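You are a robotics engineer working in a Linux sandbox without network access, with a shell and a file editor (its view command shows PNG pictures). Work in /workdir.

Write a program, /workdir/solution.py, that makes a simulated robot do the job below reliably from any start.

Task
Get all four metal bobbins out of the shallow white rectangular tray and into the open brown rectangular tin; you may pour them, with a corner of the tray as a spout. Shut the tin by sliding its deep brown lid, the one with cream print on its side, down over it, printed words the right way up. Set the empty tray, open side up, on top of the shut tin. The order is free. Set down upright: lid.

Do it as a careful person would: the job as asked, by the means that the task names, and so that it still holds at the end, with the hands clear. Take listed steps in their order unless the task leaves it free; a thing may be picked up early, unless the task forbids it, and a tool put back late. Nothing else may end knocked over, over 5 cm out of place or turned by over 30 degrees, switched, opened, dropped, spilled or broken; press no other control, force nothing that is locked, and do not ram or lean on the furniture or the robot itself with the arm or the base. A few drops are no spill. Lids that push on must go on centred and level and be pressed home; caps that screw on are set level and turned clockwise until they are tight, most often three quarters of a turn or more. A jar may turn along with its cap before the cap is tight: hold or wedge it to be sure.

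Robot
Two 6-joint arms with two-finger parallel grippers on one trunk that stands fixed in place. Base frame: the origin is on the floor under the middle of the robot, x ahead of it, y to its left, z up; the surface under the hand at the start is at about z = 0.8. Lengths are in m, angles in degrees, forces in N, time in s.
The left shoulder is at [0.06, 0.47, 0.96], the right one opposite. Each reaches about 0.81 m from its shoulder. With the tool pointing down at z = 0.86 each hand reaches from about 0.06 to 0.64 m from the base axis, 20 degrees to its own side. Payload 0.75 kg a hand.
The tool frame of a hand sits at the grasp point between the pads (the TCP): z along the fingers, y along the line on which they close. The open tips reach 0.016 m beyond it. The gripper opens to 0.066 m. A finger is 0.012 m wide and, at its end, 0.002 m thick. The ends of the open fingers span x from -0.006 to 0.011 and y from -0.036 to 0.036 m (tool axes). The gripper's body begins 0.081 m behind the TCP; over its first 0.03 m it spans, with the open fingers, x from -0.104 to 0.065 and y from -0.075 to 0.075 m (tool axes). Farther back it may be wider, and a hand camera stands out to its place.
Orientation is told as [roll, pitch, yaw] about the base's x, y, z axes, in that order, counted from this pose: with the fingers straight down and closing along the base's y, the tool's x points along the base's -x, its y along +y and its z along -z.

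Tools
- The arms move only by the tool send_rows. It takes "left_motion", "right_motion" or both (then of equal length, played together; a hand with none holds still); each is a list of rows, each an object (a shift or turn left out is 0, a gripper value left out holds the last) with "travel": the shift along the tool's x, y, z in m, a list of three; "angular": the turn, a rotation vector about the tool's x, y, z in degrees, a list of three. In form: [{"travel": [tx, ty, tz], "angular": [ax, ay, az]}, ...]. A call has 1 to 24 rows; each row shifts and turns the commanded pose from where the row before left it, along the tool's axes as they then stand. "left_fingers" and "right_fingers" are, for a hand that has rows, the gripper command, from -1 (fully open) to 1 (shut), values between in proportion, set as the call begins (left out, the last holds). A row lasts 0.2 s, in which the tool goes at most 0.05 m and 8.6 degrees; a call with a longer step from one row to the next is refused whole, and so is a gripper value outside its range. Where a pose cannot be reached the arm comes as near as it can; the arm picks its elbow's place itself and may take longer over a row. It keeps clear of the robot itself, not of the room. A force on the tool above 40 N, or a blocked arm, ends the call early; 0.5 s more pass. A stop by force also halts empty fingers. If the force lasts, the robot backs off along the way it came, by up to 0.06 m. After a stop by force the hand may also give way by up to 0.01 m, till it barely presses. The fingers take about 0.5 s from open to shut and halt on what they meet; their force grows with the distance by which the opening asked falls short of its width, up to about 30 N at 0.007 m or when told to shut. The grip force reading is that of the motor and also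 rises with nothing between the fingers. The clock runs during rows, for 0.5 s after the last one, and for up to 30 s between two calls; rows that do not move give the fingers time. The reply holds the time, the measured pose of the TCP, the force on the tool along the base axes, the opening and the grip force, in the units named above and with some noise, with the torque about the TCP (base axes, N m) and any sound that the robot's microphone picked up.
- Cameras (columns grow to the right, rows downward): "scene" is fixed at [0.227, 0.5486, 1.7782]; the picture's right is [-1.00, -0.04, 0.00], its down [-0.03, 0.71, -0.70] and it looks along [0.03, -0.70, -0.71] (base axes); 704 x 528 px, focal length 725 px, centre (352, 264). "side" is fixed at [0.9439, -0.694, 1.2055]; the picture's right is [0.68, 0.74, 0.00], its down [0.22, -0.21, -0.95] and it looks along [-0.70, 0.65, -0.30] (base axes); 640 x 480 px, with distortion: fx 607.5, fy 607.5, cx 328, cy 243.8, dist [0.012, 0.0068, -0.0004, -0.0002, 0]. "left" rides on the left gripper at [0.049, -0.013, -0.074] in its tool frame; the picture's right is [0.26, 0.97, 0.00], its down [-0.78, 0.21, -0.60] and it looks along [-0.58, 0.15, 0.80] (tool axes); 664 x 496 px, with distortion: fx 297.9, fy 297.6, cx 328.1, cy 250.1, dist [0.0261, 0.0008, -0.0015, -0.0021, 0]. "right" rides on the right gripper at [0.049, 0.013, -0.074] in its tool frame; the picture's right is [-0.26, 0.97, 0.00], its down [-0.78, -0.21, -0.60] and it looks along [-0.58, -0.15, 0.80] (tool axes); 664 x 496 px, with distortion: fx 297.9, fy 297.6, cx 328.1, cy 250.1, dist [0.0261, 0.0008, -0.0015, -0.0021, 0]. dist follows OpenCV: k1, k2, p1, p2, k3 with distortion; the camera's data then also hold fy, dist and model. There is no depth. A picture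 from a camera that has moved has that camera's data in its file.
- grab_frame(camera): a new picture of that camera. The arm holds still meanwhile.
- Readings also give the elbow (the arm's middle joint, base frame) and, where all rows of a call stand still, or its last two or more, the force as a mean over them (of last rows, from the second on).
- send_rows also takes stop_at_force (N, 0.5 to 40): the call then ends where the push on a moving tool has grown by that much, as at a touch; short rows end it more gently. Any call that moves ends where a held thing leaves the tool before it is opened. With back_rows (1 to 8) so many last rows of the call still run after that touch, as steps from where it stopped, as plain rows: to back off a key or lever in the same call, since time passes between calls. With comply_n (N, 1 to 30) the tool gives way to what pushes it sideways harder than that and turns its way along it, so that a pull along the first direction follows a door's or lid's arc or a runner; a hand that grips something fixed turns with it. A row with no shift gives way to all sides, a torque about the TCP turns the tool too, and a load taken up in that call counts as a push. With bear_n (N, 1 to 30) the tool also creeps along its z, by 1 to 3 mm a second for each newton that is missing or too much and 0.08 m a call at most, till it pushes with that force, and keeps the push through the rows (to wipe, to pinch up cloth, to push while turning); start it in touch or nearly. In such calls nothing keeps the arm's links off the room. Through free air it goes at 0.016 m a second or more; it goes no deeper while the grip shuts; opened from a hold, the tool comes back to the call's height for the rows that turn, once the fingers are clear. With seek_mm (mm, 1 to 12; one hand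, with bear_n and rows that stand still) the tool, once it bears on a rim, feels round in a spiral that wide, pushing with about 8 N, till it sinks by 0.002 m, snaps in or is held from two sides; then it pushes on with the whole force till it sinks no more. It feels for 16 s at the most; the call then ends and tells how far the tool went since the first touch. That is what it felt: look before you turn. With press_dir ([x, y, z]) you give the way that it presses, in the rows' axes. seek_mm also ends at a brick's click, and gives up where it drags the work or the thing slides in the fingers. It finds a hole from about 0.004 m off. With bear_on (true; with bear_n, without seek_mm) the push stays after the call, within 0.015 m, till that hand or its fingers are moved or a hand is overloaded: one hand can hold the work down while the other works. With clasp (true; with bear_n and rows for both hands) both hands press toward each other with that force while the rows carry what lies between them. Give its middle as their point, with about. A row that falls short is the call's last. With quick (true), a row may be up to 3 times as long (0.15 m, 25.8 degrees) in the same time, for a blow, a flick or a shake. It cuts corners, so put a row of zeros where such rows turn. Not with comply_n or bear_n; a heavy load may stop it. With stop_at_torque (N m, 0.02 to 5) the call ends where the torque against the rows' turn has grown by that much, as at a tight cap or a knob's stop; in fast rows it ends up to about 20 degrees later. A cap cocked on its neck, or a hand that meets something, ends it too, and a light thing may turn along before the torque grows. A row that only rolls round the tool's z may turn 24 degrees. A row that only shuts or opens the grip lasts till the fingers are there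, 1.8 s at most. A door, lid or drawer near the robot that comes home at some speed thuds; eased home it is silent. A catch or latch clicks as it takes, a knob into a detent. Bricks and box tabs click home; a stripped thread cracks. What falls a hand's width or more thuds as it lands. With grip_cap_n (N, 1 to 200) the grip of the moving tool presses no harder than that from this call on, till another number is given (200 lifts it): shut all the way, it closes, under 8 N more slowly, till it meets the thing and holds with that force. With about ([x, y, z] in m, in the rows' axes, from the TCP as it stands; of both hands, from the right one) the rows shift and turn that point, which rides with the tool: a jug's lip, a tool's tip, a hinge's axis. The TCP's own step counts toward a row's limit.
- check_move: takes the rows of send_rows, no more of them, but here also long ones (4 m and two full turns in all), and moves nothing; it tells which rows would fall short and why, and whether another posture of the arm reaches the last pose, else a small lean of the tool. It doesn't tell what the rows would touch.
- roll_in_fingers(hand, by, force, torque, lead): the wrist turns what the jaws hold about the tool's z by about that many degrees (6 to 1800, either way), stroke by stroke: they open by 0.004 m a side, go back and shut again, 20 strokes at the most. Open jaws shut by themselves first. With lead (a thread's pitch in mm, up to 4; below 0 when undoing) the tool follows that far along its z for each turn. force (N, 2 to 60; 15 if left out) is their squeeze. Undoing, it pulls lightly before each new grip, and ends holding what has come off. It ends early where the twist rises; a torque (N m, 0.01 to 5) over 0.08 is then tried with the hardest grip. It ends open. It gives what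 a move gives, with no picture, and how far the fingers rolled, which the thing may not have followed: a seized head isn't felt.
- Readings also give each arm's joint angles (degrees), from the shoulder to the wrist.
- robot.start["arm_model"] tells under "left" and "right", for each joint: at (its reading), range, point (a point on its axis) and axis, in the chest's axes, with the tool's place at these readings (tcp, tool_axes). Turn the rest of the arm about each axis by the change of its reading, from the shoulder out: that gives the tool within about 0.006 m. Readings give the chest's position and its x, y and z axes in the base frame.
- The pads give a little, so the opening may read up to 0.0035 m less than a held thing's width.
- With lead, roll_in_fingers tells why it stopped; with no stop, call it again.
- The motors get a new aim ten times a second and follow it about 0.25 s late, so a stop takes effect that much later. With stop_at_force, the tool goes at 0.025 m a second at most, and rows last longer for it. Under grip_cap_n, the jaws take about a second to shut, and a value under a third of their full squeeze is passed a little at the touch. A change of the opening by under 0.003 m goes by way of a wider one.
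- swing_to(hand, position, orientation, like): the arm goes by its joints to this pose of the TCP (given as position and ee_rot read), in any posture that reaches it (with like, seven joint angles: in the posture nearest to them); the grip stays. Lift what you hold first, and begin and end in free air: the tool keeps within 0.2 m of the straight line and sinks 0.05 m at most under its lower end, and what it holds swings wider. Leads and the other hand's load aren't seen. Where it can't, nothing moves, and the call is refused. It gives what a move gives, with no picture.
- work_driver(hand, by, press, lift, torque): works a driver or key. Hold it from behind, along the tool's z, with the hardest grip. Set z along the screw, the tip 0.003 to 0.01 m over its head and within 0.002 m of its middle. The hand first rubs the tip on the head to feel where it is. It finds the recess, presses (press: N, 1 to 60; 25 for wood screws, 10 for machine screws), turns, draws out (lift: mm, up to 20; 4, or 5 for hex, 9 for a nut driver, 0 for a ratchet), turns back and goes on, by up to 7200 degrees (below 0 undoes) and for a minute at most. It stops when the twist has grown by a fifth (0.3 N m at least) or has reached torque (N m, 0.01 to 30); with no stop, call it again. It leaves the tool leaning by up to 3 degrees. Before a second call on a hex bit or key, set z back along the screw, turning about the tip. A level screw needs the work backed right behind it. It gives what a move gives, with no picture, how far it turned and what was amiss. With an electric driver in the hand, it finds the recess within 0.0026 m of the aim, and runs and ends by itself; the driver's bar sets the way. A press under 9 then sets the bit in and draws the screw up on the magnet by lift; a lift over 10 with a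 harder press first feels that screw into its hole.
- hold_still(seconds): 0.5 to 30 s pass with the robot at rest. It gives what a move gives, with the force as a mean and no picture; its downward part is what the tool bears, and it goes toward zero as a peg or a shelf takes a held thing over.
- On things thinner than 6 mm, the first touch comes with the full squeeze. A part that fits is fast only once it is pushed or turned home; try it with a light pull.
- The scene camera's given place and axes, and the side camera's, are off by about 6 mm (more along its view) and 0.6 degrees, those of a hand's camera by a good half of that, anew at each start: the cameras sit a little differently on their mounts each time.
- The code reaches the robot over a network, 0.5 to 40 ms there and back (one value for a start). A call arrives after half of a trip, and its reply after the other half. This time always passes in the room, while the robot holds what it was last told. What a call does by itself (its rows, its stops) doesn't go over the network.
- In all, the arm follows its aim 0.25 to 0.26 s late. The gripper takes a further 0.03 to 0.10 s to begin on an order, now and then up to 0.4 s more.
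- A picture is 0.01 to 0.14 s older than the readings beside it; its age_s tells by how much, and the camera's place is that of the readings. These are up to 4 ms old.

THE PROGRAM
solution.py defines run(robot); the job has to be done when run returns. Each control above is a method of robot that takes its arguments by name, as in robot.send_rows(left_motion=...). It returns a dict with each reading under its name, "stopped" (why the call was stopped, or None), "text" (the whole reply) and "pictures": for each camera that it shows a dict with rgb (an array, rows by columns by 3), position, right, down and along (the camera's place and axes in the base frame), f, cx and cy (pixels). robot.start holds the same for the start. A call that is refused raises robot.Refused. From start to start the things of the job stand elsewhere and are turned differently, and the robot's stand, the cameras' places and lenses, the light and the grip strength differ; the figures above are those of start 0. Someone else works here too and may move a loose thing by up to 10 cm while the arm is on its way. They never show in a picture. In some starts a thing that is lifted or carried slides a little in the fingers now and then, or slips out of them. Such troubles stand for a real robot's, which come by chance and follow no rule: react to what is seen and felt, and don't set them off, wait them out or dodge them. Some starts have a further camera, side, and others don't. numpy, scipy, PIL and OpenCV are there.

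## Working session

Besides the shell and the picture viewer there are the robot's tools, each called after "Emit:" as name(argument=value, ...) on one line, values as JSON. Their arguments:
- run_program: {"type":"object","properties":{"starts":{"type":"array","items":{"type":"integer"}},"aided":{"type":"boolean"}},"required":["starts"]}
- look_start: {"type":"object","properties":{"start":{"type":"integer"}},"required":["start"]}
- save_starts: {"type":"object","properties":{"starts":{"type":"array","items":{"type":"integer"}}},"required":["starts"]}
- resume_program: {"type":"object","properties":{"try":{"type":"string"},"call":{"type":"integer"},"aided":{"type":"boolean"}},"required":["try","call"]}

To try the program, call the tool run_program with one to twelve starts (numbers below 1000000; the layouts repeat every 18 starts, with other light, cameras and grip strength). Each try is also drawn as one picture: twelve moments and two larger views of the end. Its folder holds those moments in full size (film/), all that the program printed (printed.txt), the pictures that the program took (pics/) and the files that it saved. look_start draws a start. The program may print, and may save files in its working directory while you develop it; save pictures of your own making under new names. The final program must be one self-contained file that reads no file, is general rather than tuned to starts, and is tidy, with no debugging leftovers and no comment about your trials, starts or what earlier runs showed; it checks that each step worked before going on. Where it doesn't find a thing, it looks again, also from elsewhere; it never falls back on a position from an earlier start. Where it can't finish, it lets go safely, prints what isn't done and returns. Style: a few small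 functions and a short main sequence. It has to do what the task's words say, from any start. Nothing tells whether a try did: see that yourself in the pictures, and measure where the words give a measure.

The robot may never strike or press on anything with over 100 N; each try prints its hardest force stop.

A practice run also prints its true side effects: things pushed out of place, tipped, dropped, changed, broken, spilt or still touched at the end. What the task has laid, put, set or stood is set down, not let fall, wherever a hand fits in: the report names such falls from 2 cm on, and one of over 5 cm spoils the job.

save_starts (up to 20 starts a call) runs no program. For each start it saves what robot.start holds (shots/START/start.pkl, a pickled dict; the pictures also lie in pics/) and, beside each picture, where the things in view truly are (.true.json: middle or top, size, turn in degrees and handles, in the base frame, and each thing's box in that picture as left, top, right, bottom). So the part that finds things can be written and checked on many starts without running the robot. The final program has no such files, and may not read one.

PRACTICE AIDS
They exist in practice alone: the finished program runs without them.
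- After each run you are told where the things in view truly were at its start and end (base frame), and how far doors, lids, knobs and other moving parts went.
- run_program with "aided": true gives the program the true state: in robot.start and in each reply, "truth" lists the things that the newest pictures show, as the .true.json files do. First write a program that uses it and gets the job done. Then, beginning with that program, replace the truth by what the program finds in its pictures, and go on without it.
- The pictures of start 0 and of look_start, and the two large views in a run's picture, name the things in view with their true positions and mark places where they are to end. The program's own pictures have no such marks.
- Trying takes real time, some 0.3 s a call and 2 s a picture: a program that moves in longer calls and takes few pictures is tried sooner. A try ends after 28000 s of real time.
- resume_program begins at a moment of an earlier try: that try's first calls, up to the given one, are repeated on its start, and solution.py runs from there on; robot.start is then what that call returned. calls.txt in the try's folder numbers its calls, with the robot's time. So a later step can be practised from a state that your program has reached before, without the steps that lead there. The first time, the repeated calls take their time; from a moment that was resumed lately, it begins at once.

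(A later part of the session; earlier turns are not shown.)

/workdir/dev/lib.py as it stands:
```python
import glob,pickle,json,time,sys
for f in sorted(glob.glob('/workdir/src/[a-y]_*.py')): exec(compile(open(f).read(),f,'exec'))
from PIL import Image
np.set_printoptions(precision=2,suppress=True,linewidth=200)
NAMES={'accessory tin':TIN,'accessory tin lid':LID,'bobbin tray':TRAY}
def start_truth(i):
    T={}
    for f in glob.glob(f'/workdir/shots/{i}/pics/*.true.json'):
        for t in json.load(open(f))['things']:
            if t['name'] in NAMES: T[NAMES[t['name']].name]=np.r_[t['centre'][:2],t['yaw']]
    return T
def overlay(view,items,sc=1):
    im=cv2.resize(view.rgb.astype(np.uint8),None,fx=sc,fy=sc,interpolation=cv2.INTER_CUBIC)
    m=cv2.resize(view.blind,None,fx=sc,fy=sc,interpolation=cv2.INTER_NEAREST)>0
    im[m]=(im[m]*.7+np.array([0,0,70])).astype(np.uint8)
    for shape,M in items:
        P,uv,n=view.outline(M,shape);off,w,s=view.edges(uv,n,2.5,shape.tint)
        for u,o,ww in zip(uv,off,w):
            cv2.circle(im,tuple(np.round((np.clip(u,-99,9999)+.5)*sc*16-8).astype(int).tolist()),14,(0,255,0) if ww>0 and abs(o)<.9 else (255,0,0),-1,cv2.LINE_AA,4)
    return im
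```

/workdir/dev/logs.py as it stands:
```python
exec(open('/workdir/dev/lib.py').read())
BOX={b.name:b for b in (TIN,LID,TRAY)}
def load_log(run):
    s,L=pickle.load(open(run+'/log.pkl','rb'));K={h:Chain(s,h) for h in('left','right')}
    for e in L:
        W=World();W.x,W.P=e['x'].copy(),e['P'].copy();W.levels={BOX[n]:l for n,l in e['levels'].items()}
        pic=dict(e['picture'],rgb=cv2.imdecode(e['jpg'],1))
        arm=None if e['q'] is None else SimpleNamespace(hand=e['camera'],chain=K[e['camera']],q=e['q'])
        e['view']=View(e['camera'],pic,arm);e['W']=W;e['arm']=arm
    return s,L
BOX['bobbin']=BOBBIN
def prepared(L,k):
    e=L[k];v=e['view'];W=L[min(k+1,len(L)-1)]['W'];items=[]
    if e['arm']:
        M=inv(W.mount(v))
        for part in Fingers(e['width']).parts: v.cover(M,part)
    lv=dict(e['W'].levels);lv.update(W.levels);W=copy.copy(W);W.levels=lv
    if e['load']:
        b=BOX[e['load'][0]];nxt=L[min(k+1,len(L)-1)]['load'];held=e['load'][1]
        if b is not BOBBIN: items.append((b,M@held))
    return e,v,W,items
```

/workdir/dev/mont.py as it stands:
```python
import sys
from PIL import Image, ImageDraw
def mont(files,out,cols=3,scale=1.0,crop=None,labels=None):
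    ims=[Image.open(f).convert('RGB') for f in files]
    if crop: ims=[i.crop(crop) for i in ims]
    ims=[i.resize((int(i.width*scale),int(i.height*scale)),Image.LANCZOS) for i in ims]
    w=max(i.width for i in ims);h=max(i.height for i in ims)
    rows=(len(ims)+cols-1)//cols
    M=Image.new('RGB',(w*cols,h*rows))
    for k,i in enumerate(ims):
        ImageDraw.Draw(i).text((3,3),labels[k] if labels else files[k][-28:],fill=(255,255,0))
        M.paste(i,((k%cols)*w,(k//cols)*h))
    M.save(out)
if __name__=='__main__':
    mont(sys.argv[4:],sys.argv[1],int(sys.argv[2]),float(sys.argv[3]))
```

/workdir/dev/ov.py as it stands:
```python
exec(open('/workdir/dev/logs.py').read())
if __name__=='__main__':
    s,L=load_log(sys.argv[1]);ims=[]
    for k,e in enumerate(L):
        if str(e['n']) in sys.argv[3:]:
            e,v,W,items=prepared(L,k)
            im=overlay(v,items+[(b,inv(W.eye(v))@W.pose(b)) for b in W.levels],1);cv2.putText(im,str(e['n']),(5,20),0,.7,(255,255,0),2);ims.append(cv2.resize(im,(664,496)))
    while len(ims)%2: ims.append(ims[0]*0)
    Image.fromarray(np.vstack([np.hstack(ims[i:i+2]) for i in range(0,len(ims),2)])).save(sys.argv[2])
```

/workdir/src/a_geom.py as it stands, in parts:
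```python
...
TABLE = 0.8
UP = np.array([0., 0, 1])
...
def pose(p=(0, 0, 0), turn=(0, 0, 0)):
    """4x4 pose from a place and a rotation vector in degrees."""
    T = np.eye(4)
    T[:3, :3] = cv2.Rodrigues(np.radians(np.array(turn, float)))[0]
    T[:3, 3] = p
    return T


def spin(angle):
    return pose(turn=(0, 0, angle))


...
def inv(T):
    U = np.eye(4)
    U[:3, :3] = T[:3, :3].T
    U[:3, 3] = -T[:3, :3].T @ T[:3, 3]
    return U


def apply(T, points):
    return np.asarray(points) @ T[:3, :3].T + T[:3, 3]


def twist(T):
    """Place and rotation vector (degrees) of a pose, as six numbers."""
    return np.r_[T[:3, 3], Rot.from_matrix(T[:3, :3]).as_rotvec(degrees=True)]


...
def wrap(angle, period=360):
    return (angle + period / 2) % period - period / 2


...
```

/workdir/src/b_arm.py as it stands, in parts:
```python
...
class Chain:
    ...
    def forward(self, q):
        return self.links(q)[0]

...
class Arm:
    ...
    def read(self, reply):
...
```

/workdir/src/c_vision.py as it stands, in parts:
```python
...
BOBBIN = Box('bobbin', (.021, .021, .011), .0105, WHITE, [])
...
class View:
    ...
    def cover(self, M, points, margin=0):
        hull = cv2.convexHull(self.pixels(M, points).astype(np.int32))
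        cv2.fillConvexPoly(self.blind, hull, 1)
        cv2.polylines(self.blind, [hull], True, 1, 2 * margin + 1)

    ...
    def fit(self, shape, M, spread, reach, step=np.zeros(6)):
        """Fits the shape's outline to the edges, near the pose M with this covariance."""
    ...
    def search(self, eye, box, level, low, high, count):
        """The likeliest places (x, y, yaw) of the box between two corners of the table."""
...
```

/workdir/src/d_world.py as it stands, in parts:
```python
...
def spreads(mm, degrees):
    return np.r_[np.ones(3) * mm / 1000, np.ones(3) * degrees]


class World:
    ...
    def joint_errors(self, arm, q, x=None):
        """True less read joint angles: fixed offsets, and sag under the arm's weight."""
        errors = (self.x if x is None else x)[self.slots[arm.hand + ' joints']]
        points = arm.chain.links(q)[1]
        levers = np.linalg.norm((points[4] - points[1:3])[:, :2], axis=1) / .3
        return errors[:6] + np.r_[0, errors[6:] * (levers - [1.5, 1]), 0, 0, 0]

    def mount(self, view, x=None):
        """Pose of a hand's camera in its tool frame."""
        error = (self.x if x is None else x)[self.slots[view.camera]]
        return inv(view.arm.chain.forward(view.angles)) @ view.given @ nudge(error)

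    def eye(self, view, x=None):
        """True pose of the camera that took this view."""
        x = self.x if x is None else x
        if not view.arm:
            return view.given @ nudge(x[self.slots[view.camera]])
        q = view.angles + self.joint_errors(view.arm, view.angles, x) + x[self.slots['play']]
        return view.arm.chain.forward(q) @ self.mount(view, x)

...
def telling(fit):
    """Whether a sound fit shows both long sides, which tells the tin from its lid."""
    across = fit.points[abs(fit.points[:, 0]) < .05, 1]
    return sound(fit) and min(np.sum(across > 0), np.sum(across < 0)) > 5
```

```bash
cd /workdir; grep -v "^      g" runs/009_start8/printed.txt | cut -c1-190 | head -80; awk '/right 0 -> 0.05/,/met something/' runs/009_start8/printed.txt | cut -c1-200 | head -40
```

```text
   spot 3 right lid True share 1.00 at 0.406 -0.159 -68.2 moved 435.8 true err [1.7 2.9] -3.2
   spot 5 right tin True share 0.98 at 0.398 0.034 87.0 moved 399.3 true err [-1.2  2.6] -2.0
   spot 8 left tray True share 0.99 at 0.382 0.168 -87.4 moved 417.2 true err [1.7 7.3] 2.6
   bobbins 8 [3.2 7.8] [0.7 6.3] [3.2 6.3] [0.7 7.8]
   spot 10 left tin True share 1.00 at 0.396 0.037 89.3 moved 3.8 true err [-3.3  5.8] 0.3
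   spot 10 left lid True share 0.93 at 0.404 -0.158 -65.0 moved 0.5 true err [-0.1  4.3] 0.0
   spot 12 left tin True share 0.96 at 0.394 0.036 90.0 moved 3.4 true err [-5.3  4.5] 1.0
   spot 14 left tray True share 1.00 at 0.376 0.164 -89.1 moved 0.5 true err [-3.8  2.5] 0.9
   spot 16 left tray True share 1.00 at 0.378 0.162 -89.2 moved 2.2 true err [-1.9  1.4] 0.8
   spot 18 left tray True share 1.00 at 0.380 0.162 -89.3 moved 1.6 true err [-0.4  1.2] 0.7
   bobbins 18 [-0.3  1.8]
   grip 26 left 0 -> 0.0196 force 24.0
   spot 32 left tin True share 0.98 at 0.399 0.033 89.7 moved 2.1 true err [0.  2.2] 0.7
   spot 32 left tray True share 0.88 at 0.381 0.164 -90.0 moved 2.1 true err [1.5 2.6] -0.0
   grip 39 left 0.033 -> 0.0337 force 0.0
   spot 45 left tray True share 0.99 at 0.382 0.164 -90.0 moved 0.1 true err [1.6 2.6] 0.0
   bobbins 45 [1.6 2.6] [1.6 2.1] [2.1 2.1]
   spot 47 left tray True share 0.99 at 0.381 0.163 -89.9 moved 0.6 true err [1.  2.5] 0.1
   bobbins 47 [1.1 2.6]
   grip 55 left 0 -> 0.0199 force 23.6
   spot 61 left tin True share 0.98 at 0.401 0.033 89.4 moved 0.2 true err [1.9 1.8] 0.4
   spot 61 left tray True share 0.86 at 0.381 0.164 -89.9 moved 0.9 true err [1.9 2.2] 0.1
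   grip 68 left 0.033 -> 0.0329 force 0.1
   spot 74 left tray True share 0.98 at 0.381 0.164 -89.9 moved 0.1 true err [2.  2.2] 0.1
   bobbins 74 [2.5 2.2] [2.  1.7]
   spot 76 left tray True share 1.00 at 0.381 0.164 -89.9 moved 0.1 true err [2.1 2.2] 0.1
   bobbins 76 [2.  2.2]
   grip 84 left 0 -> 0.0194 force 24.4
   spot 90 left tin True share 0.97 at 0.401 0.033 89.4 moved 0.4 true err [2. 2.] 0.4
   spot 90 left tray True share 0.87 at 0.381 0.165 -90.0 moved 0.3 true err [1.6 3.7] 0.0
   grip 97 left 0.033 -> 0.0335 force 0.0
   spot 103 left tray True share 0.99 at 0.381 0.165 -90.0 moved 0.1 true err [1.7 3.7] 0.0
   bobbins 103 [1.7 2.7]
   spot 105 left tray True share 1.00 at 0.380 0.165 -89.9 moved 0.2 true err [1.5 3.6] 0.1
   bobbins 105 [1.7 2.7]
   grip 113 left 0 -> 0.0193 force 23.6
   spot 119 left tin True share 0.98 at 0.401 0.033 89.4 moved 0.0 true err [2. 2.] 0.4
   spot 119 left tray True share 0.88 at 0.380 0.165 -90.0 moved 0.5 true err [3.2 2.1] 0.0
   grip 126 left 0.033 -> 0.0333 force 0.0
   spot 132 left tray True share 0.99 at 0.380 0.165 -90.0 moved 0.1 true err [3.3 2. ] 0.0
   bobbins 132
   spot 135 right tin True share 1.00 at 0.400 0.032 89.2 moved 1.3 true err [1.  1.3] 0.2
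   spot 137 right tin True share 0.99 at 0.400 0.032 89.2 moved 0.4 true err [0.7 1.1] 0.2
   spot 137 right tray True share 0.83 at 0.379 0.164 -90.2 moved 0.3 true err [2.1 1. ] -0.2
   spot 139 right lid True share 1.00 at 0.404 -0.162 -65.8 moved 0.4 true err [0.4 0.1] -0.8
   spot 141 right lid True share 1.00 at 0.405 -0.162 -65.7 moved 0.4 true err [ 0.5 -0.3] -0.7
   spot 141 right tin True share 0.85 at 0.399 0.032 89.3 moved 0.2 true err [0.3 0.9] 0.3
   spot 143 right lid True share 0.99 at 0.403 -0.163 -65.7 moved 1.5 true err [-1.  -0.7] -0.7
   spot 143 right tin True share 0.88 at 0.398 0.031 89.2 moved 0.2 true err [-0.9  0.1] 0.2
   grip 149 right 0 -> 0.0572 force 24.0
   load 155 lid change [ 2.12  0.1  -0.23  0.   -1.33 -0.08] rel [-65.5 -88.2 133. ] dyaw -19.0 tilt 1 0 base [0.399, 0.031, 0.837] est-true [-2.1 -0.4 -0.4]
   spot 155 right tin True share 1.00 at 0.398 0.031 89.1 moved 0.3 true err [-1.1 -0.1] 0.1
the lid did not go home
   load 184 lid change [0. 0. 0. 0. 0. 0.] rel [-73. -78. 117.] dyaw -20.0 tilt 2 0 base [0.407, 0.037, 0.837] est-true [-2.1  1.   7.2]
   spot 184 right tin False share 0.67 at 0.398 0.031 89.1 moved 0.0 true err [-9.1 -6.1] -0.9
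   spot 187 left tin True share 0.99 at 0.405 0.038 89.5 moved 10.5 true err [-1.8  1.4] -0.5
the lid did not go home
   load 217 lid change [0. 0. 0. 0. 0. 0.] rel [-76. -77. 114.] dyaw -20.0 tilt 2 0 base [0.416, 0.046, 0.837] est-true [-2.4  1.   6.3]
   spot 217 right tin True share 0.97 at 0.414 0.045 89.5 moved 11.3 true err [-1.7 -0.9] -0.5
the right hand met something
   load 245 lid change [0. 0. 0. 0. 0. 0.] rel [-88.9 -62.6 120. ] dyaw -39.0 tilt 2 0 base [0.413, 0.042, 0.837] est-true [-2.3  0.4  6. ]
   spot 245 right tin False share 0.70 at 0.414 0.045 89.5 moved 0.0 true err [1.3 3.1] 0.5
   spot 248 left tin True share 0.99 at 0.411 0.043 88.9 moved 4.0 true err [-1.9  0.7] -0.1
the right hand met something
   load 268 lid change [0. 0. 0. 0. 0. 0.] rel [-48.5 -84.9 126. ] dyaw 0.0 tilt 10 0 base [0.423, 0.048, 0.837] est-true [-3.4 -2.3 10.5]
   spot 268 right tin False share 0.28 at 0.411 0.043 88.9 moved 0.0 true err [-11.9  -5.3] -0.1
   spot 271 left tin True share 0.99 at 0.420 0.049 88.9 moved 10.9 true err [-2.9  0.8] -0.1
the right hand met something
   load 291 lid change [0. 0. 0. 0. 0. 0.] rel [-94.1 -53.7 114. ] dyaw -39.0 tilt 1 0 base [0.432, 0.057, 0.837] est-true [-4.2 -2.3 11.2]
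   spot 291 right tin True share 0.80 at 0.430 0.056 88.8 moved 12.5 true err [-1.5 -1.1] -0.2
the right hand met something
no arm reaches the tin
the right hand met something
no arm reaches the tin
the right hand met something
not done: shut the tin
not done: stack the tray
right [-0.42  0.15 -0.23  0.53  1.29 -2.7  -0.3  -0.02] [-0.13 -0.02  1.41 -0.14  0.06 -0.05]
left [ 0.86 -0.5   0.83 -1.03 -1.42 -2.1   0.91 -0.3 ] [-0.01 -0.26  0.74 -0.09  0.03  0.05]
real 1052 cpu 55 calls 350
   grip 149 right 0 -> 0.0572 force 24.0
      g150 z 0.869 err [-2.8 -1.3 -5.6] [-0.4  0.7 -0. ] F -8.5 w 0.0572 rel [-193.9   -6.4    0. ] dyaw 26.0 tilt 1 0 base [0.399, 0.031, 0.837] est-true [-2.9  1.1  1. ]
      g151 z 0.881 err [-2.4 -1.5 -2.6] [-0.3  0.4  0.1] F -9.0 w 0.0572 rel [-193.9   -6.4   15. ] dyaw 26.0 tilt 1 0 base [0.399, 0.031, 0.837] est-true [-2.6  0.9  1. ]
      g152 z 0.898 err [0.6 0.4 1.6] [-0.  -0.1 -0.3] F -9.7 w 0.0572 rel [-192.9   -9.4   36. ] dyaw 25.0 tilt 0 0 base [0.399, 0.031, 0.837] est-true [-3.   1.5  1.2]
   load 155 lid change [ 2.12  0.1  -0.23  0.   -1.33 -0.08] rel [-65.5 -88.2 133. ] dyaw -19.0 tilt 1 0 base [0.399, 0.031, 0.837] est-true [-2.1 -0.4 -0.4]
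   spot 155 right tin True share 1.00 at 0.398 0.031 89.1 moved 0.3 true err [-1.1 -0.1] 0.1
      g157 z 0.969 err [1.7 0.3 6.2] [ 0.4 -0.7  0.2] F 6.6 w 0.0571 rel [-18.4  23.7 110. ] dyaw 1.0 tilt 24 0 base [0.399, 0.031, 0.837] est-true [-4.9 -0.3  4.9]
      g158 z 0.955 err [-1.3  0.1  0. ] [-0.   0.2 -0. ] F 6.0 w 0.0571 rel [-17.4  24.7  90. ] dyaw 1.0 tilt 23 0 base [0.399, 0.031, 0.837] est-true [-4.4 -0.2  4.9]
      g159 z 0.944 err [-1.2 -1.6  0.5] [ 0.1  0.2 -0.3] F 5.8 w 0.0571 rel [-17.4  21.7  79. ] dyaw 0.0 tilt 23 0 base [0.399, 0.031, 0.837] est-true [-5.2  0.1  5.4]
      g160 z 0.939 err [-0.9 -3.9 -3.7] [-0.4  0.  -0.2] F 2.7 w 0.0571 rel [-16.3  19.7  70. ] dyaw 0.0 tilt 23 0 base [0.399, 0.031, 0.837] est-true [-5.  -0.   5.2]
      g161 z 0.938 err [-0.1 -0.8 -1.5] [-0.3 -0.2  0.8] F -1.9 w 0.0571 rel [-8.3 17.9 71. ] dyaw 1.0 tilt 24 0 base [0.399, 0.031, 0.837] est-true [-5.2 -0.2  5.3]
      g162 z 0.938 err [ 1.4  0.1 -1. ] [ 0.1 -0.2 -0.4] F -1.9 w 0.0571 rel [-6.3 16.9 71. ] dyaw 0.0 tilt 23 0 base [0.399, 0.034, 0.837] est-true [-4.7  0.2  5. ]
      g163 z 0.935 err [ 0.5  0.3 -0.7] [-0.   0.1 -0.2] F -2.0 w 0.0571 rel [-3.6 17.9 69. ] dyaw 1.0 tilt 22 0 base [0.399, 0.035, 0.837] est-true [-4.3  0.1  4.9]
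      g164 z 0.933 err [-0.3  0.  -0.5] [-0.2  0.1 -0.1] F -3.2 w 0.0571 rel [-1.6 18.  66. ] dyaw 2.0 tilt 22 0 base [0.399, 0.036, 0.837] est-true [-5.1  0.6  5.6]
      g165 z 0.931 err [ 0.8 -0.4 -0.5] [ 0.2 -0.2 -0. ] F -3.4 w 0.0571 rel [-0.6 17.  64. ] dyaw 2.0 tilt 22 0 base [0.4, 0.036, 0.837] est-true [-5.1  0.8  5.5]
      g166 z 0.933 err [-1.7  1.3 -0.4] [-0.2  0.   0.2] F -4.9 w 0.0571 rel [ 0.7 15.  65. ] dyaw 1.0 tilt 21 0 base [0.4, 0.036, 0.837] est-true [-4.7  1.1  6. ]
      g167 z 0.934 err [-0.4  0.3  0.5] [0.2 0.1 0.1] F -4.6 w 0.0571 rel [-0. 12. 66.] dyaw 0.0 tilt 18 0 base [0.404, 0.036, 0.837] est-true [-4.1  0.7  6.3]
      g168 z 0.933 err [1.8 0.3 2.8] [ 0.2 -0.4  0.2] F -2.1 w 0.0571 rel [-0.  8. 66.] dyaw 0.0 tilt 14 3 base [0.407, 0.036, 0.839] est-true [-4.2  0.7  5.4]
      g169 z 0.932 err [-0.2  0.4 -0.4] [-0.1  0.   0.3] F -3.4 w 0.0571 rel [-0.  5. 62.] dyaw 0.0 tilt 10 0 base [0.406, 0.036, 0.838] est-true [-3.6  0.8  6.1]
      g170 z 0.931 err [-1.1 -0.  -1.2] [-0.4  0.2  0.2] F -3.7 w 0.0571 rel [ 1.  4. 60.] dyaw 0.0 tilt 6 0 base [0.407, 0.035, 0.837] est-true [-2.4  0.5  6.5]
      g171 z 0.927 err [-0.1 -1.1 -1.6] [-0.1  0.4  0.1] F -5.1 w 0.0571 rel [-0.  1. 55.] dyaw 0.0 tilt 3 0 base [0.408, 0.035, 0.837] est-true [-2.7  0.2  6.9]
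      g172 z 0.919 err [-0.8 -0.3 -1.3] [-0.3 -0.   0.2] F -3.6 w 0.0571 rel [ 1.  1. 48.] dyaw 0.0 tilt 0 0 base [0.408, 0.035, 0.837] est-true [-1.9  0.1  6.7]
      g173 z 0.909 err [1.5 1.  3.8] [ 0.2 -0.3  0.2] F 5.3 w 0.0571 rel [ 1. -1. 43.] dyaw 0.0 tilt 0 0 base [0.408, 0.035, 0.837] est-true [-2.2  0.7  6.8]
      g174 z 0.897 err [ 0.3 -0.9 -0. ] [ 0.  -0.  -0.1] F 0.3 w 0.0571 rel [-1. -0. 27.] dyaw -1.0 tilt 0 0 base [0.408, 0.035, 0.837] est-true [-2.3  0.8  7. ]
      g175 z 0.885 err [0.7 0.  1.5] [ 0.1  0.1 -0.3] F 4.7 w 0.0571 rel [ 1. -1. 17.] dyaw 0.0 tilt 0 0 base [0.407, 0.034, 0.837] est-true [-1.9  0.8  6.5]
      g176 z 0.875 err [-0.5  1.  -0.7] [-0.  -0.   0.1] F 8.4 w 0.0571 rel [0. 0. 5.] dyaw 0.0 tilt 0 0 base [0.407, 0.036, 0.837] est-true [-2.1  0.9  6.3]
      g177 z 0.868 err [0.3 2.8 6.1] [ 0.8 -0.   0.4] F 11.6 w 0.0572 rel [1. 0. 5.] dyaw 0.0 tilt 0 0 base [0.407, 0.036, 0.837] est-true [-1.3  1.1  6.1]
      g178 z 0.869 err [0.4 0.8 4.8] [ 0.4 -0.2 -0.1] F 15.5 w 0.0572 rel [1. 1. 5.] dyaw 0.0 tilt 0 0 base [0.408, 0.037, 0.837] est-true [-1.   0.7  5.9]
the lid did not go home
      g179 z 0.880 err [-1.2 -2.3 -5.1] [-0.7  0.1  0. ] F -7.4 w 0.0571 rel [-1. -0.  5.] dyaw 0.0 tilt 0 0 base [0.407, 0.037, 0.837] est-true [-2.2  0.8  6.8]
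      g180 z 0.892 err [-0.7 -0.2 -6.8] [-0.5  0.4 -0. ] F -3.0 w 0.0571 rel [ 1.  0. 16.] dyaw 0.0 tilt 0 0 base [0.407, 0.037, 0.837] est-true [-1.5  0.8  6.1]
      g181 z 0.909 err [-1.3 -1.7 -1.2] [-0.4  0.6  0. ] F -9.2 w 0.0571 rel [-1. -0. 38.] dyaw 0.0 tilt 1 0 base [0.407, 0.037, 0.837] est-true [-1.9  1.2  6.7]
   load 184 lid change [0. 0. 0. 0. 0. 0.] rel [-73. -78. 117.] dyaw -20.0 tilt 2 0 base [0.407, 0.037, 0.837] est-true [-2.1  1.   7.2]
   spot 184 right tin False share 0.67 at 0.398 0.031 89.1 moved 0.0 true err [-9.1 -6.1] -0.9
   spot 187 left tin True share 0.99 at 0.405 0.038 89.5 moved 10.5 true err [-1.8  1.4] -0.5
      g190 z 0.969 err [-1.1  4.2  1.3] [ 0.4 -0.4  0.1] F 5.2 w 0.0571 rel [-14.  27. 105.] dyaw 0.0 tilt 24 0 base [0.407, 0.037, 0.837] est-true [-5.  1.  5.]
      g191 z 0.955 err [-3.4  0.1 -0.1] [-0.3  0.1  0.1] F 5.4 w 0.0571 rel [-16.  27.  90.] dyaw 0.0 tilt 23 0 base [0.407, 0.037, 0.837] est-true [-5.   0.2  4.9]
      g192 z 0.944 err [ 0.5 -0.8 -0.7] [0.  0.1 0.3] F 4.5 w 0.0571 rel [-15.  21.  78.] dyaw 0.0 tilt 23 0 base [0.407, 0.037, 0.837] est-true [-5.1  0.1  5.2]
      g193 z 0.939 err [-2.6 -2.9 -3.7] [-0.3  0.6  0.1] F 0.7 w 0.0571 rel [-14.  22.  70.] dyaw -1.0 tilt 23 0 base [0.407, 0.037, 0.837] est-true [-4.9  0.3  5.4]
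      g194 z 0.938 err [ 0.   0.1 -1.6] [-0.  -0.2  0. ] F -1.3 w 0.0571 rel [-7.3 19.9 71. ] dyaw 1.0 tilt 23 0 base [0.408, 0.038, 0.837] est-true [-4.7  0.1  5.2]
```

```bash
cd /workdir; python3 dev/ov.py runs/009_start3 pics/a.png 172 191; python3 dev/ov.py runs/009_start8 pics/b.png 155 184; python3 dev/mont.py pics/c.png 1 1 pics/a.png pics/b.png
```

```text
(no output)
```

View /workdir/pics/c.png

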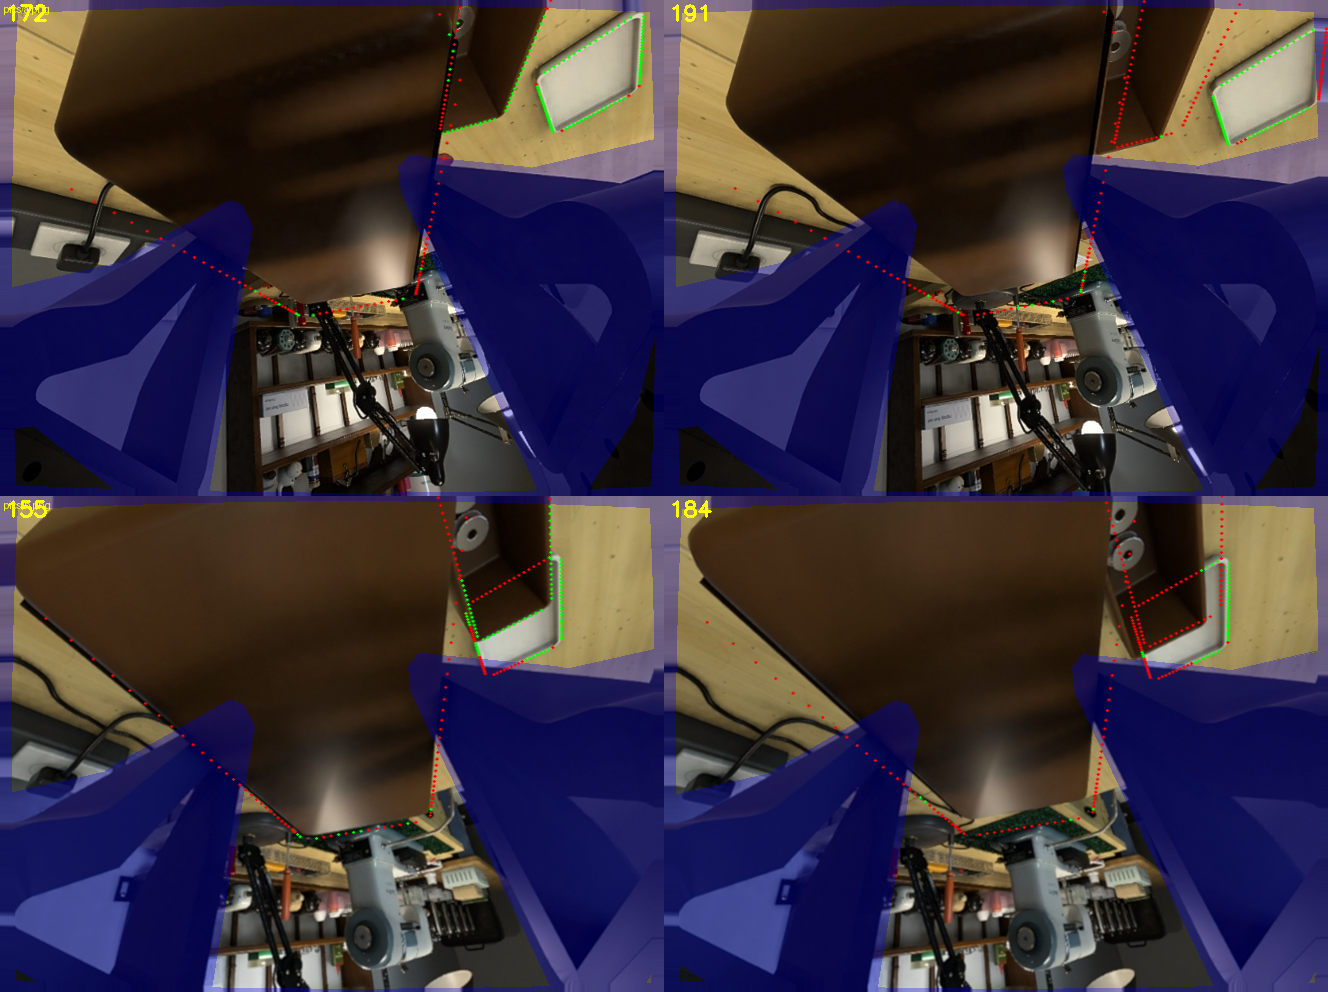

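```bash
cd /workdir; cat > dev/t12.py <<'E'
exec(open('/workdir/dev/logs.py').read())
def free_fit(v,W,b,P):
    M=inv(W.eye(v))@P
    best=None
    for place in v.search(W.eye(v),b,P[2,3],P[:2,3]-.025,P[:2,3]+.025,1):
        step=twist(inv(P)@pose((*place[:2],P[2,3]),(0,0,place[2])));step[5]=wrap(step[5],180)
        f=v.fit(b,M,np.diag(spreads(12,[3,3,5])**2),8,step)
    return f,M
if __name__=='__main__':
  for run in sys.argv[1:]:
    s,L=load_log(run)
    for k,e in enumerate(L):
        if not e['arm'] or not e['things']: continue
        e,v,W,items=prepared(L,k)
        if e['load']: v.cover(inv(W.mount(v))@e['load'][1],BOX[e['load'][0]].corners,4)
        o=''
        for t in e['things']:
            if t['name'] in NAMES and t['foot_top_z'][0]<.801 and not t['tilt']:
                b=NAMES[t['name']];P=pose((*t['centre'][:2],TABLE),(0,0,t['yaw']))
                f,M=free_fit(v,W,b,P)
                if f.share>.85 and telling(f):
                    sd=np.sqrt(np.diag(f.spread))
                    o+=f" | {b.name} {f.share:.2f} d {(apply(spin(t['yaw']),f.step[:3])*1000).round(1)} sdz {sd[2]*1000:.1f} tilt {apply(spin(t['yaw']),f.step[3:]).round(1)}"
        print(e['n'],v.camera[0],e['q'].round(),o)
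E
python3 dev/t12.py runs/009_start4
```

```text
3 r [35. 16. 75.  0. 89. 90.]  | lid 1.00 d [-1.9  2.7  0.2] sdz 1.2 tilt [ 0.8  0.5 -0.6]
5 r [48. 32. 50.  1. 88. 19.]  | tin 1.00 d [-0.8 -0.8  0.4] sdz 0.9 tilt [ 0.2  0.7 -0.3] | tray 0.99 d [1.4 1.7 0.2] sdz 1.6 tilt [ 0.8  0.5 -0.5]
8 l [ 50.  30.  65.   0.  85. -40.]  | lid 0.86 d [-13.   -8.   -4.4] sdz 1.0 tilt [ 0.7 -1.5 -2.3] | tray 0.99 d [ 1.9 -2.7  0.2] sdz 0.7 tilt [ 0.3 -0.6 -2.9]
11 r [49. 29. 45.  1. 96. 81.]  | tin 0.94 d [-4.9 -5.1  4.4] sdz 1.5 tilt [-3.1  2.3 -1.2]
13 r [ 49.  30.  55.   1.  84. -79.]  | tin 0.99 d [ 1.1 -4.8  0.1] sdz 1.0 tilt [ 0.5  0.9 -1. ] | tray 1.00 d [ 5.  -2.6 -0.8] sdz 1.7 tilt [ 0.4  0.4 -1.3]
15 r [60. 31. 57.  2. 71. 80.]  | tin 0.98 d [ 2.  -6.2 -1.8] sdz 1.4 tilt [-0.1 -0.3 -0.5] | tray 1.00 d [ 1.9 -4.5  0.7] sdz 1.4 tilt [-0.9 -1.6 -1.4]
17 r [ 61.  37.  58.   1.  64. -79.]  | tray 1.00 d [ 2.3 -4.6 -0.1] sdz 0.7 tilt [ 0.4  0.6 -0.8]
19 r [ 61.  38.  61.   1.  51. -71.]  | tray 0.98 d [ 2.4 -4.6  0.1] sdz 0.8 tilt [-0.1  0.5 -0.8]
36 l [ 50.  29.  67.  -1.  85. 137.]  | tray 1.00 d [-1.7 -7.5 -0.1] sdz 0.7 tilt [ 0.   0.4 -1.5]
39 r [ 61.  37.  63.   1.  49. -73.]  | tray 0.98 d [ 2.  -4.1 -0.6] sdz 0.7 tilt [-0.6  0.6 -0.8]
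56 l [ 50.  29.  66.  -1.  85. 137.]  | tray 1.00 d [ -3.9 -11.1   0.2] sdz 0.7 tilt [-0.5  0.5 -1.5]
59 r [ 61.  37.  62.   1.  50. -72.]  | tray 1.00 d [ 1.6 -3.4 -0.7] sdz 0.8 tilt [ 0.1  0.6 -0.7]
76 l [ 49.  29.  67.  -2.  85. 137.]  | tray 1.00 d [-2.1 -8.1 -0. ] sdz 0.7 tilt [-0.1  0.3 -1.3]
79 r [ 61.  39.  59.   1.  52. -73.]  | tray 0.98 d [ 0.9 -4.7 -0.8] sdz 0.7 tilt [-0.5  0.5 -0.8]
96 l [ 48.  28.  68.  -2.  84. 137.]  | tray 1.00 d [-0.4 -9.2  0.1] sdz 0.7 tilt [-0.2  0.3 -1.2]
99 r [ 61.  40.  58.   1.  52. -73.]  | tray 1.00 d [ 0.  -5.4 -3.3] sdz 0.7 tilt [-0.9  0.8 -0.8]
114 l [ 48.  28.  68.  -2.  85. 137.]  | tray 1.00 d [  0.  -12.3   0.5] sdz 0.7 tilt [-0.6  0.3 -1. ]
117 r [ 61.  41.  56.   1.  52. -74.]  | tray 0.98 d [ 0.6 -4.  -0.4] sdz 0.7 tilt [ 0.2  0.7 -0.7]
134 l [ 48.  29.  67.  -2.  85. -43.]  | tin 0.86 d [ -3.3 -14.7  -1.1] sdz 0.8 tilt [-1.2  0.4 -2. ] | tray 1.00 d [-0.9 -9.   0. ] sdz 0.7 tilt [-0.7 -0.1 -0.9]
137 r [61. 38. 62.  2. 50. 46.]  | tray 0.93 d [-0.2 -6.7 -2.5] sdz 0.9 tilt [-0.7 -2.2 -1.1]
154 l [ 49.  28.  68.  -2.  85. -43.]  | tin 0.86 d [ -2.7 -11.7  -2.4] sdz 0.8 tilt [-0.8  0.3 -2.1] | tray 1.00 d [ 0.3 -6.3 -0.1] sdz 0.7 tilt [-0.1 -0.3 -0.9]
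157 r [61. 39. 60.  2. 51. 46.]  | tray 0.93 d [-1.  -4.8 -0.9] sdz 0.9 tilt [-0.2 -1.9 -1.2]
174 l [ 47.  27.  70.  -2.  84. 135.]  | tray 0.99 d [-3.7 -7.9 -0.2] sdz 0.7 tilt [ 0.   0.4 -1.2]
177 r [61. 40. 58.  2. 51. 46.]  | tray 0.93 d [-0.4 -4.5 -0.2] sdz 0.8 tilt [-0.  -2.2 -1.4]
194 l [ 47.  27.  70.  -2.  84. 135.]  | tray 1.00 d [ -4.5 -11.8   0.1] sdz 0.7 tilt [-0.3  0.5 -1. ]
197 r [61. 40. 59.  2. 51. 46.]  | tray 0.95 d [-3.6 -2.7  0.7] sdz 0.9 tilt [ 0.3 -1.7 -1.1]
```

```bash
cd /workdir; awk '/ 0 -> 0.002/,0' runs/007_start0/printed.txt | cut -c1-200 | head -30; grep -n "left 0 -> 0.002" -B8 -A4 runs/008_start3/printed.txt | cut -c1-200; awk '/right 0 -> 0.05/,/grip/' runs/008_start3/printed.txt | cut -c1-200 | head -5;  grep -A30 "right 0 -> 0.05" runs/008_start3/printed.txt | sed 's/.*\(g[0-9]* z [0-9.]*\).*tilt \([0-9]*\).*est-true/\1 \2/' | cut -c1-150; grep -A12 "right 0 -> 0.05" runs/007_start0/printed.txt | sed 's/.*\(g[0-9]* z [0-9.]*\).*tilt \([0-9]*\).*est-true/\1 \2/' | cut -c1-150
```

```text
   grip 223 right 0 -> 0.0021 force 29.9
      g224 z 0.825 err [-1.  -1.8 -5.9] [-0.5  0.3 -0.1] F -5.3 w 0.0021 rel [-139.2   13.4  -36. ] dyaw 15.0 tilt 0 0 base [0.329, -0.24, 0.842] est-true [-2.   7.5 -1.8]
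      g225 z 0.837 err [-2.5 -4.1 -7.7] [-1.   0.7  0.1] F -9.8 w 0.0021 rel [-136.8   12.   -26. ] dyaw 15.0 tilt 1 0 base [0.329, -0.24, 0.842] est-true [-1.4  7.3 -1.6]
      g226 z 0.854 err [ 0.9 -0.2 -0.4] [ 0.1 -0.2 -0.1] F -9.2 w 0.0021 rel [-141.7   14.8   -1. ] dyaw 15.0 tilt 1 0 base [0.329, -0.24, 0.842] est-true [-2.1  7.1 -2.3]
   load 229 tray change [0. 0. 0. 0. 0. 0.] rel [ -5.5 124.8 125. ] dyaw 0.0 tilt 0 0 base [0.329, -0.24, 0.842] est-true [ 1.6  7.1 -2. ]
   spot 229 right lid True share 1.00 at 0.328 -0.236 75.3 moved 0.5 true err [-0.7  4.4] 0.3
      g231 z 0.934 err [-1.2 -0.3  0.9] [ 0.1 -0.1 -0.2] F 6.0 w 0.0021 rel [ 2.7 -2.4 80. ] dyaw 0.0 tilt 1 0 base [0.329, -0.24, 0.842] est-true [ 1.1  6.1 -2.1]
      g232 z 0.921 err [-1.6 -0.2 -0.4] [-0.1  0.1 -0.2] F 6.5 w 0.0021 rel [ 2.7 -2.4 66. ] dyaw 0.0 tilt 1 0 base [0.329, -0.24, 0.842] est-true [ 0.8  6.2 -2.4]
      g233 z 0.911 err [-1.  -0.4 -1.6] [-0.2  0.2 -0.2] F 6.1 w 0.0021 rel [ 2.4 -1.4 55. ] dyaw 0.0 tilt 0 0 base [0.329, -0.24, 0.842] est-true [ 0.4  6.  -2.6]
      g234 z 0.904 err [ 0.1 -0.6 -0.5] [-0.1  0.2  0.4] F 5.4 w 0.0021 rel [ 3.2 -0.2 49. ] dyaw 0.0 tilt 1 0 base [0.329, -0.24, 0.842] est-true [ 0.4  6.9 -2.5]
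      g235 z 0.899 err [ 0.1 -1.3 -0.4] [-0.1  0.  -0.3] F 7.0 w 0.0021 rel [ 3.2 -0.2 44. ] dyaw -1.0 tilt 1 0 base [0.329, -0.24, 0.842] est-true [ 0.4  6.1 -2.4]
   grip 236 right 0.022 -> 0.0219 force 0.0
      g237 z 0.905 err [-2.4 -2.4 -5.8] [-0.8  0.5 -0.2] F -9.8 w 0.0219 
      g238 z 0.917 err [-0.9 -0.7 -0.3] [-0.1 -0.   0.1] F -8.7 w 0.0219 
   spot 242 right tray True share 0.99 at 0.328 -0.240 -104.9 moved 3.0 true err [-0.2  4.1] 1.1
right [-0.01  0.57 -0.56  1.77 -0.1   0.3  -0.54  0.09] [-1.34  1.67 -5.71 -0.28 -0.31  0.25]
left [0. 0. 0. 0. 0. 0. 0. 0.] [ 0.15 -2.24 -0.15  0.04  0.09  0.03]
real 644 cpu 43 calls 243
172-   spot 223 left lid True share 1.00 at 0.458 0.065 59.0 moved 0.2 true err [3.3 1.9] -0.0
173-   grip 224 left 0.022 -> 0.0222 force 0.1
174-      g226 z 0.891 err [ 0.7 -0.4  4.6] [-0.5 -0.6 -0.1] F 6.4 w 0.0222 
175-      g227 z 0.873 err [-0.5 -1.1 -0.8] [-0.1  0.   0.3] F 6.8 w 0.0222 
176-      g228 z 0.857 err [0.3 1.1 0.2] [-0.   0.1  0.3] F 6.7 w 0.0222 
177-      g229 z 0.843 err [0.6 1.3 0.3] [ 0.1 -0.2 -0.2] F 5.7 w 0.0222 
178-      g230 z 0.831 err [-1.1  0.4 -0.4] [ 0.3  0.  -0.3] F 6.2 w 0.0222 
179-      g231 z 0.821 err [ 0.7 -0.6  0. ] [-0.3 -0.   0.3] F 7.4 w 0.0222 
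180:   grip 232 left 0 -> 0.0021 force 24.0
181-      g233 z 0.827 err [-2.2  2.6 -3.5] [0.6 0.5 0.1] F -10.0 w 0.0021 rel [-110.7 -163.3  -33. ] dyaw 32.0 tilt 0 0 base [0.455, 0.063, 0.842] est-true [ 6.1  2.3 -0.6]
182-      g234 z 0.839 err [-1.   1.5  0.1] [0.2 0.1 0.1] F -9.7 w 0.0047 rel [-109.8 -162.8  -27. ] dyaw 32.0 tilt 14 0 base [0.455, 0.063, 0.842] est-true [7.2 2.3 9. ]
183-   !! stopped 235 stopped in row 3 (left hand): the held thing left the tool; the commanded pose is now the measured one :: time: 329.5 | left_position: [0.3404, 0.2416, 0.8543] | left_ee_rot: [-1
184-the left arm was stopped: stopped in row 3 (left hand): the held thing left the tool; the commanded pose is now the measured one
   grip 177 right 0 -> 0.0571 force 24.1
   grip 177 right 0 -> 0.0571 force 24.1
g178 z 0.869 0 [ 4.8 -5.2  0.5]
g179 z 0.881 0 [ 5.4 -4.6 -0.1]
g180 z 0.898 0 [ 5.8 -4.9  0.4]
   load 183 lid change [0. 0. 0. 0. 0. 0.] rel [ -41.8 -103.3  128. ] dyaw 0.0 tilt 1 0 base [0.441, 0.055, 0.837] est-true [ 3.  -5.1  0.6]
   spot 183 right tin True share 1.00 at 0.447 0.057 59.0 moved 0.4 true err [5.6 2. ] 0.0
   spot 183 right tray True share 0.98 at 0.381 0.242 -89.8 moved 0.3 true err [4.7 2.7] 0.2
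g185 z 0.968 23 [ 0.5 -4.   0.6]
g186 z 0.954 24 [ 0.5 -3.5  1. ]
g187 z 0.943 23 [ 0.8 -3.8  0.4]
g188 z 0.938 23 [ 1.1 -3.   0.5]
g189 z 0.937 23 [ 1.2 -4.1  0.8]
g190 z 0.936 23 [ 0.5 -4.2  0.6]
g191 z 0.934 22 [ 0.8 -4.1  1.7]
g192 z 0.932 22 [ 0.3 -3.4  1.7]
g193 z 0.930 22 [ 0.2 -4.1  2. ]
g194 z 0.932 21 [ 0.6 -3.4  2. ]
g195 z 0.933 18 [ 0.7 -4.2  1.9]
g196 z 0.932 14 [ 1.3 -4.8  1.5]
g197 z 0.931 10 [ 1.9 -4.9  1.4]
g198 z 0.930 6 [ 1.5 -4.8  1.7]
g199 z 0.926 3 [ 1.7 -4.8  1.8]
g200 z 0.918 0 [ 1.4 -5.4  1.8]
g201 z 0.908 1 [ 1.4 -4.6  1.9]
g202 z 0.896 0 [ 1.8 -5.3  1.5]
g203 z 0.884 0 [ 2.2 -4.4  1.9]
g204 z 0.874 0 [ 1.7 -4.4  1.3]
g205 z 0.867 0 [ 1.7 -4.9  1.5]
g206 z 0.864 0 [ 1.6 -4.4  1.3]
g207 z 0.869 0 [ 1.7 -4.3  1.3]
      g209 z 0.874 err [ -2.1  -2.2 -13.8] [-0.9  0.8 -0.1] F -4.9 w 0.0661 
   grip 172 right 0 -> 0.0569 force 29.8
g173 z 0.868 1 [ 2.2  3.  -0.6]
g174 z 0.880 0 [ 2.3  3.  -1.3]
g175 z 0.897 1 [ 2.8  2.6 -1.2]
   load 178 lid change [-0.47  0.36 -4.99 -0.08  0.85  0.01] rel [ -3.2  89.2 115. ] dyaw -1.0 tilt 1 0 base [0.324, -0.233, 0.837] est-true [ 0.2  4.
   spot 178 right tin False share 0.71 at 0.323 -0.229 75.3 moved 0.0 true err [-0.8  3.7] 0.3
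   load 180 lid change [-1.13 -0.18  0.37  0.02  0.53 -0.23] rel [ 49.4  74.3 151. ] dyaw -33.0 tilt 1 0 base [0.324, -0.233, 0.837] est-true [0.4 4.9
   spot 180 right tin True share 0.96 at 0.323 -0.229 75.3 moved 0.1 true err [-0.9  3.6] 0.3
g182 z 0.974 24 [-1.   5.1  1.4]
g183 z 0.960 24 [-1.1  5.   0.4]
g184 z 0.949 23 [-1.3  4.8  0.3]
g185 z 0.944 24 [-1.4  4.9  0.6]
g186 z 0.943 24 [-1.   5.2  1.1]
```

```bash
cd /workdir; cat > dev/t13.py <<'E'
exec(open('/workdir/dev/logs.py').read())
for run in sys.argv[1:]:
    s,L=load_log(run)
    for k,e in enumerate(L):
        if e['load'] and e['things']:
            W=L[min(k+1,len(L)-1)]['W'];arm=e['arm'];T=arm.chain.forward(e['q']+W.joint_errors(arm,e['q']));b=BOX[e['load'][0]]
            est=apply(T@e['load'][1],b.size*UP/2)
            ts=[t for t in e['things'] if 'centre' in t and (NAMES.get(t['name']) is b or b is BOBBIN and t['name'].endswith(' bobbin'))]
            if ts:
                t=min(ts,key=lambda t:np.linalg.norm(est-t['centre']))
                print(run[-10:],e['n'],e['camera'],b.name,'est-true',((est-t['centre'])*1000).round(1),'tilt',t['tilt'],'w',e['width'],'lean',np.degrees(np.arccos(-T[2,2])).round())
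E
python3 dev/t13.py runs/007_start0 runs/008_start3 runs/008_start4 runs/009_start3 runs/009_start8 | head -70
```

```text
007_start0 51 right bobbin est-true [-0.2  4.5 -2.7] tilt 1 w 0.0191 lean 1.0
007_start0 82 right bobbin est-true [-0.6  4.9 -2.2] tilt 0 w 0.0193 lean 1.0
007_start0 113 right bobbin est-true [ 0.9  4.6 -2.5] tilt 1 w 0.0198 lean 1.0
007_start0 144 right bobbin est-true [ 2.2  5.3 -2.2] tilt 0 w 0.0196 lean 1.0
007_start0 178 right lid est-true [0.6 4.6 4.5] tilt 1 w 0.0569 lean 0.0
007_start0 180 right lid est-true [0.7 5.5 0.1] tilt 1 w 0.0569 lean 1.0
007_start0 229 right tray est-true [ 1.6  7.2 -2. ] tilt 0 w 0.0021 lean 1.0
008_start3 41 left bobbin est-true [ 5.8  5.1 -2.8] tilt 10 w 0.0192 lean 10.0
008_start3 72 left bobbin est-true [ 5.1  4.7 -2.5] tilt 10 w 0.0192 lean 10.0
008_start3 103 left bobbin est-true [ 6.8  3.1 -2.6] tilt 10 w 0.02 lean 10.0
008_start3 134 left bobbin est-true [ 6.2  3.9 -2.6] tilt 10 w 0.0198 lean 10.0
008_start3 183 right lid est-true [ 2.2 -5.5  1.3] tilt 1 w 0.0571 lean 30.0
008_start3 241 left tray est-true [ 140.  -204.8  202.7] tilt 0 w 0.0003 lean 19.0
008_start4 41 right bobbin est-true [ 0.9 -3.7 -2.1] tilt 8 w 0.0192 lean 1.0
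008_start4 110 right bobbin est-true [ 1.  -3.5  0.5] tilt 10 w 0.0191 lean 9.0
009_start3 32 left bobbin est-true [ 6.1  4.4 -3. ] tilt 11 w 0.0192 lean 10.0
009_start3 61 left bobbin est-true [ 5.8  3.3 -1.3] tilt 10 w 0.0195 lean 10.0
009_start3 107 left bobbin est-true [ 6.3  3.1 -4.1] tilt 10 w 0.0196 lean 10.0
009_start3 136 left bobbin est-true [ 7.9  2.5 -2.7] tilt 10 w 0.0191 lean 10.0
009_start3 172 right lid est-true [ 5.9 -0.4  3.8] tilt 1 w 0.0574 lean 30.0
009_start3 191 right lid est-true [ 4.9 -0.4  8.9] tilt 2 w 0.0575 lean 29.0
009_start3 214 right lid est-true [ 5.1 -0.2  8.3] tilt 1 w 0.0575 lean 29.0
009_start3 239 right lid est-true [4.8 0.5 9. ] tilt 1 w 0.0575 lean 29.0
009_start3 262 right lid est-true [4.3 0.8 8.8] tilt 2 w 0.0575 lean 29.0
009_start3 286 right lid est-true [5.7 3.2 7.9] tilt 2 w 0.0574 lean 29.0
009_start3 306 right lid est-true [5.6 3.  9.4] tilt 7 w 0.0573 lean 29.0
009_start3 314 right lid est-true [5.8 2.8 9.2] tilt 8 w 0.0573 lean 30.0
009_start3 322 right lid est-true [6.4 2.7 9.1] tilt 8 w 0.0573 lean 30.0
009_start3 338 right lid est-true [6.  3.1 7.8] tilt 7 w 0.0573 lean 29.0
009_start8 32 left bobbin est-true [ 1.4  1.6 -1.6] tilt 0 w 0.0196 lean 1.0
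009_start8 61 left bobbin est-true [ 1.1  1.7 -3.9] tilt 0 w 0.0199 lean 0.0
009_start8 90 left bobbin est-true [ 4.   2.  -2.2] tilt 10 w 0.0194 lean 0.0
009_start8 119 left bobbin est-true [2.6 2.1 2.4] tilt 1 w 0.0193 lean 0.0
009_start8 155 right lid est-true [-2.   0.7  0.8] tilt 1 w 0.0572 lean 20.0
009_start8 184 right lid est-true [-2.1  1.   7.2] tilt 2 w 0.0571 lean 21.0
009_start8 217 right lid est-true [-2.5  1.   6.4] tilt 2 w 0.0571 lean 20.0
009_start8 245 right lid est-true [-2.3  0.4  6. ] tilt 2 w 0.0573 lean 21.0
009_start8 268 right lid est-true [-3.4 -2.3 10.5] tilt 10 w 0.0574 lean 30.0
009_start8 291 right lid est-true [-4.2 -2.3 11.2] tilt 1 w 0.0574 lean 21.0
```

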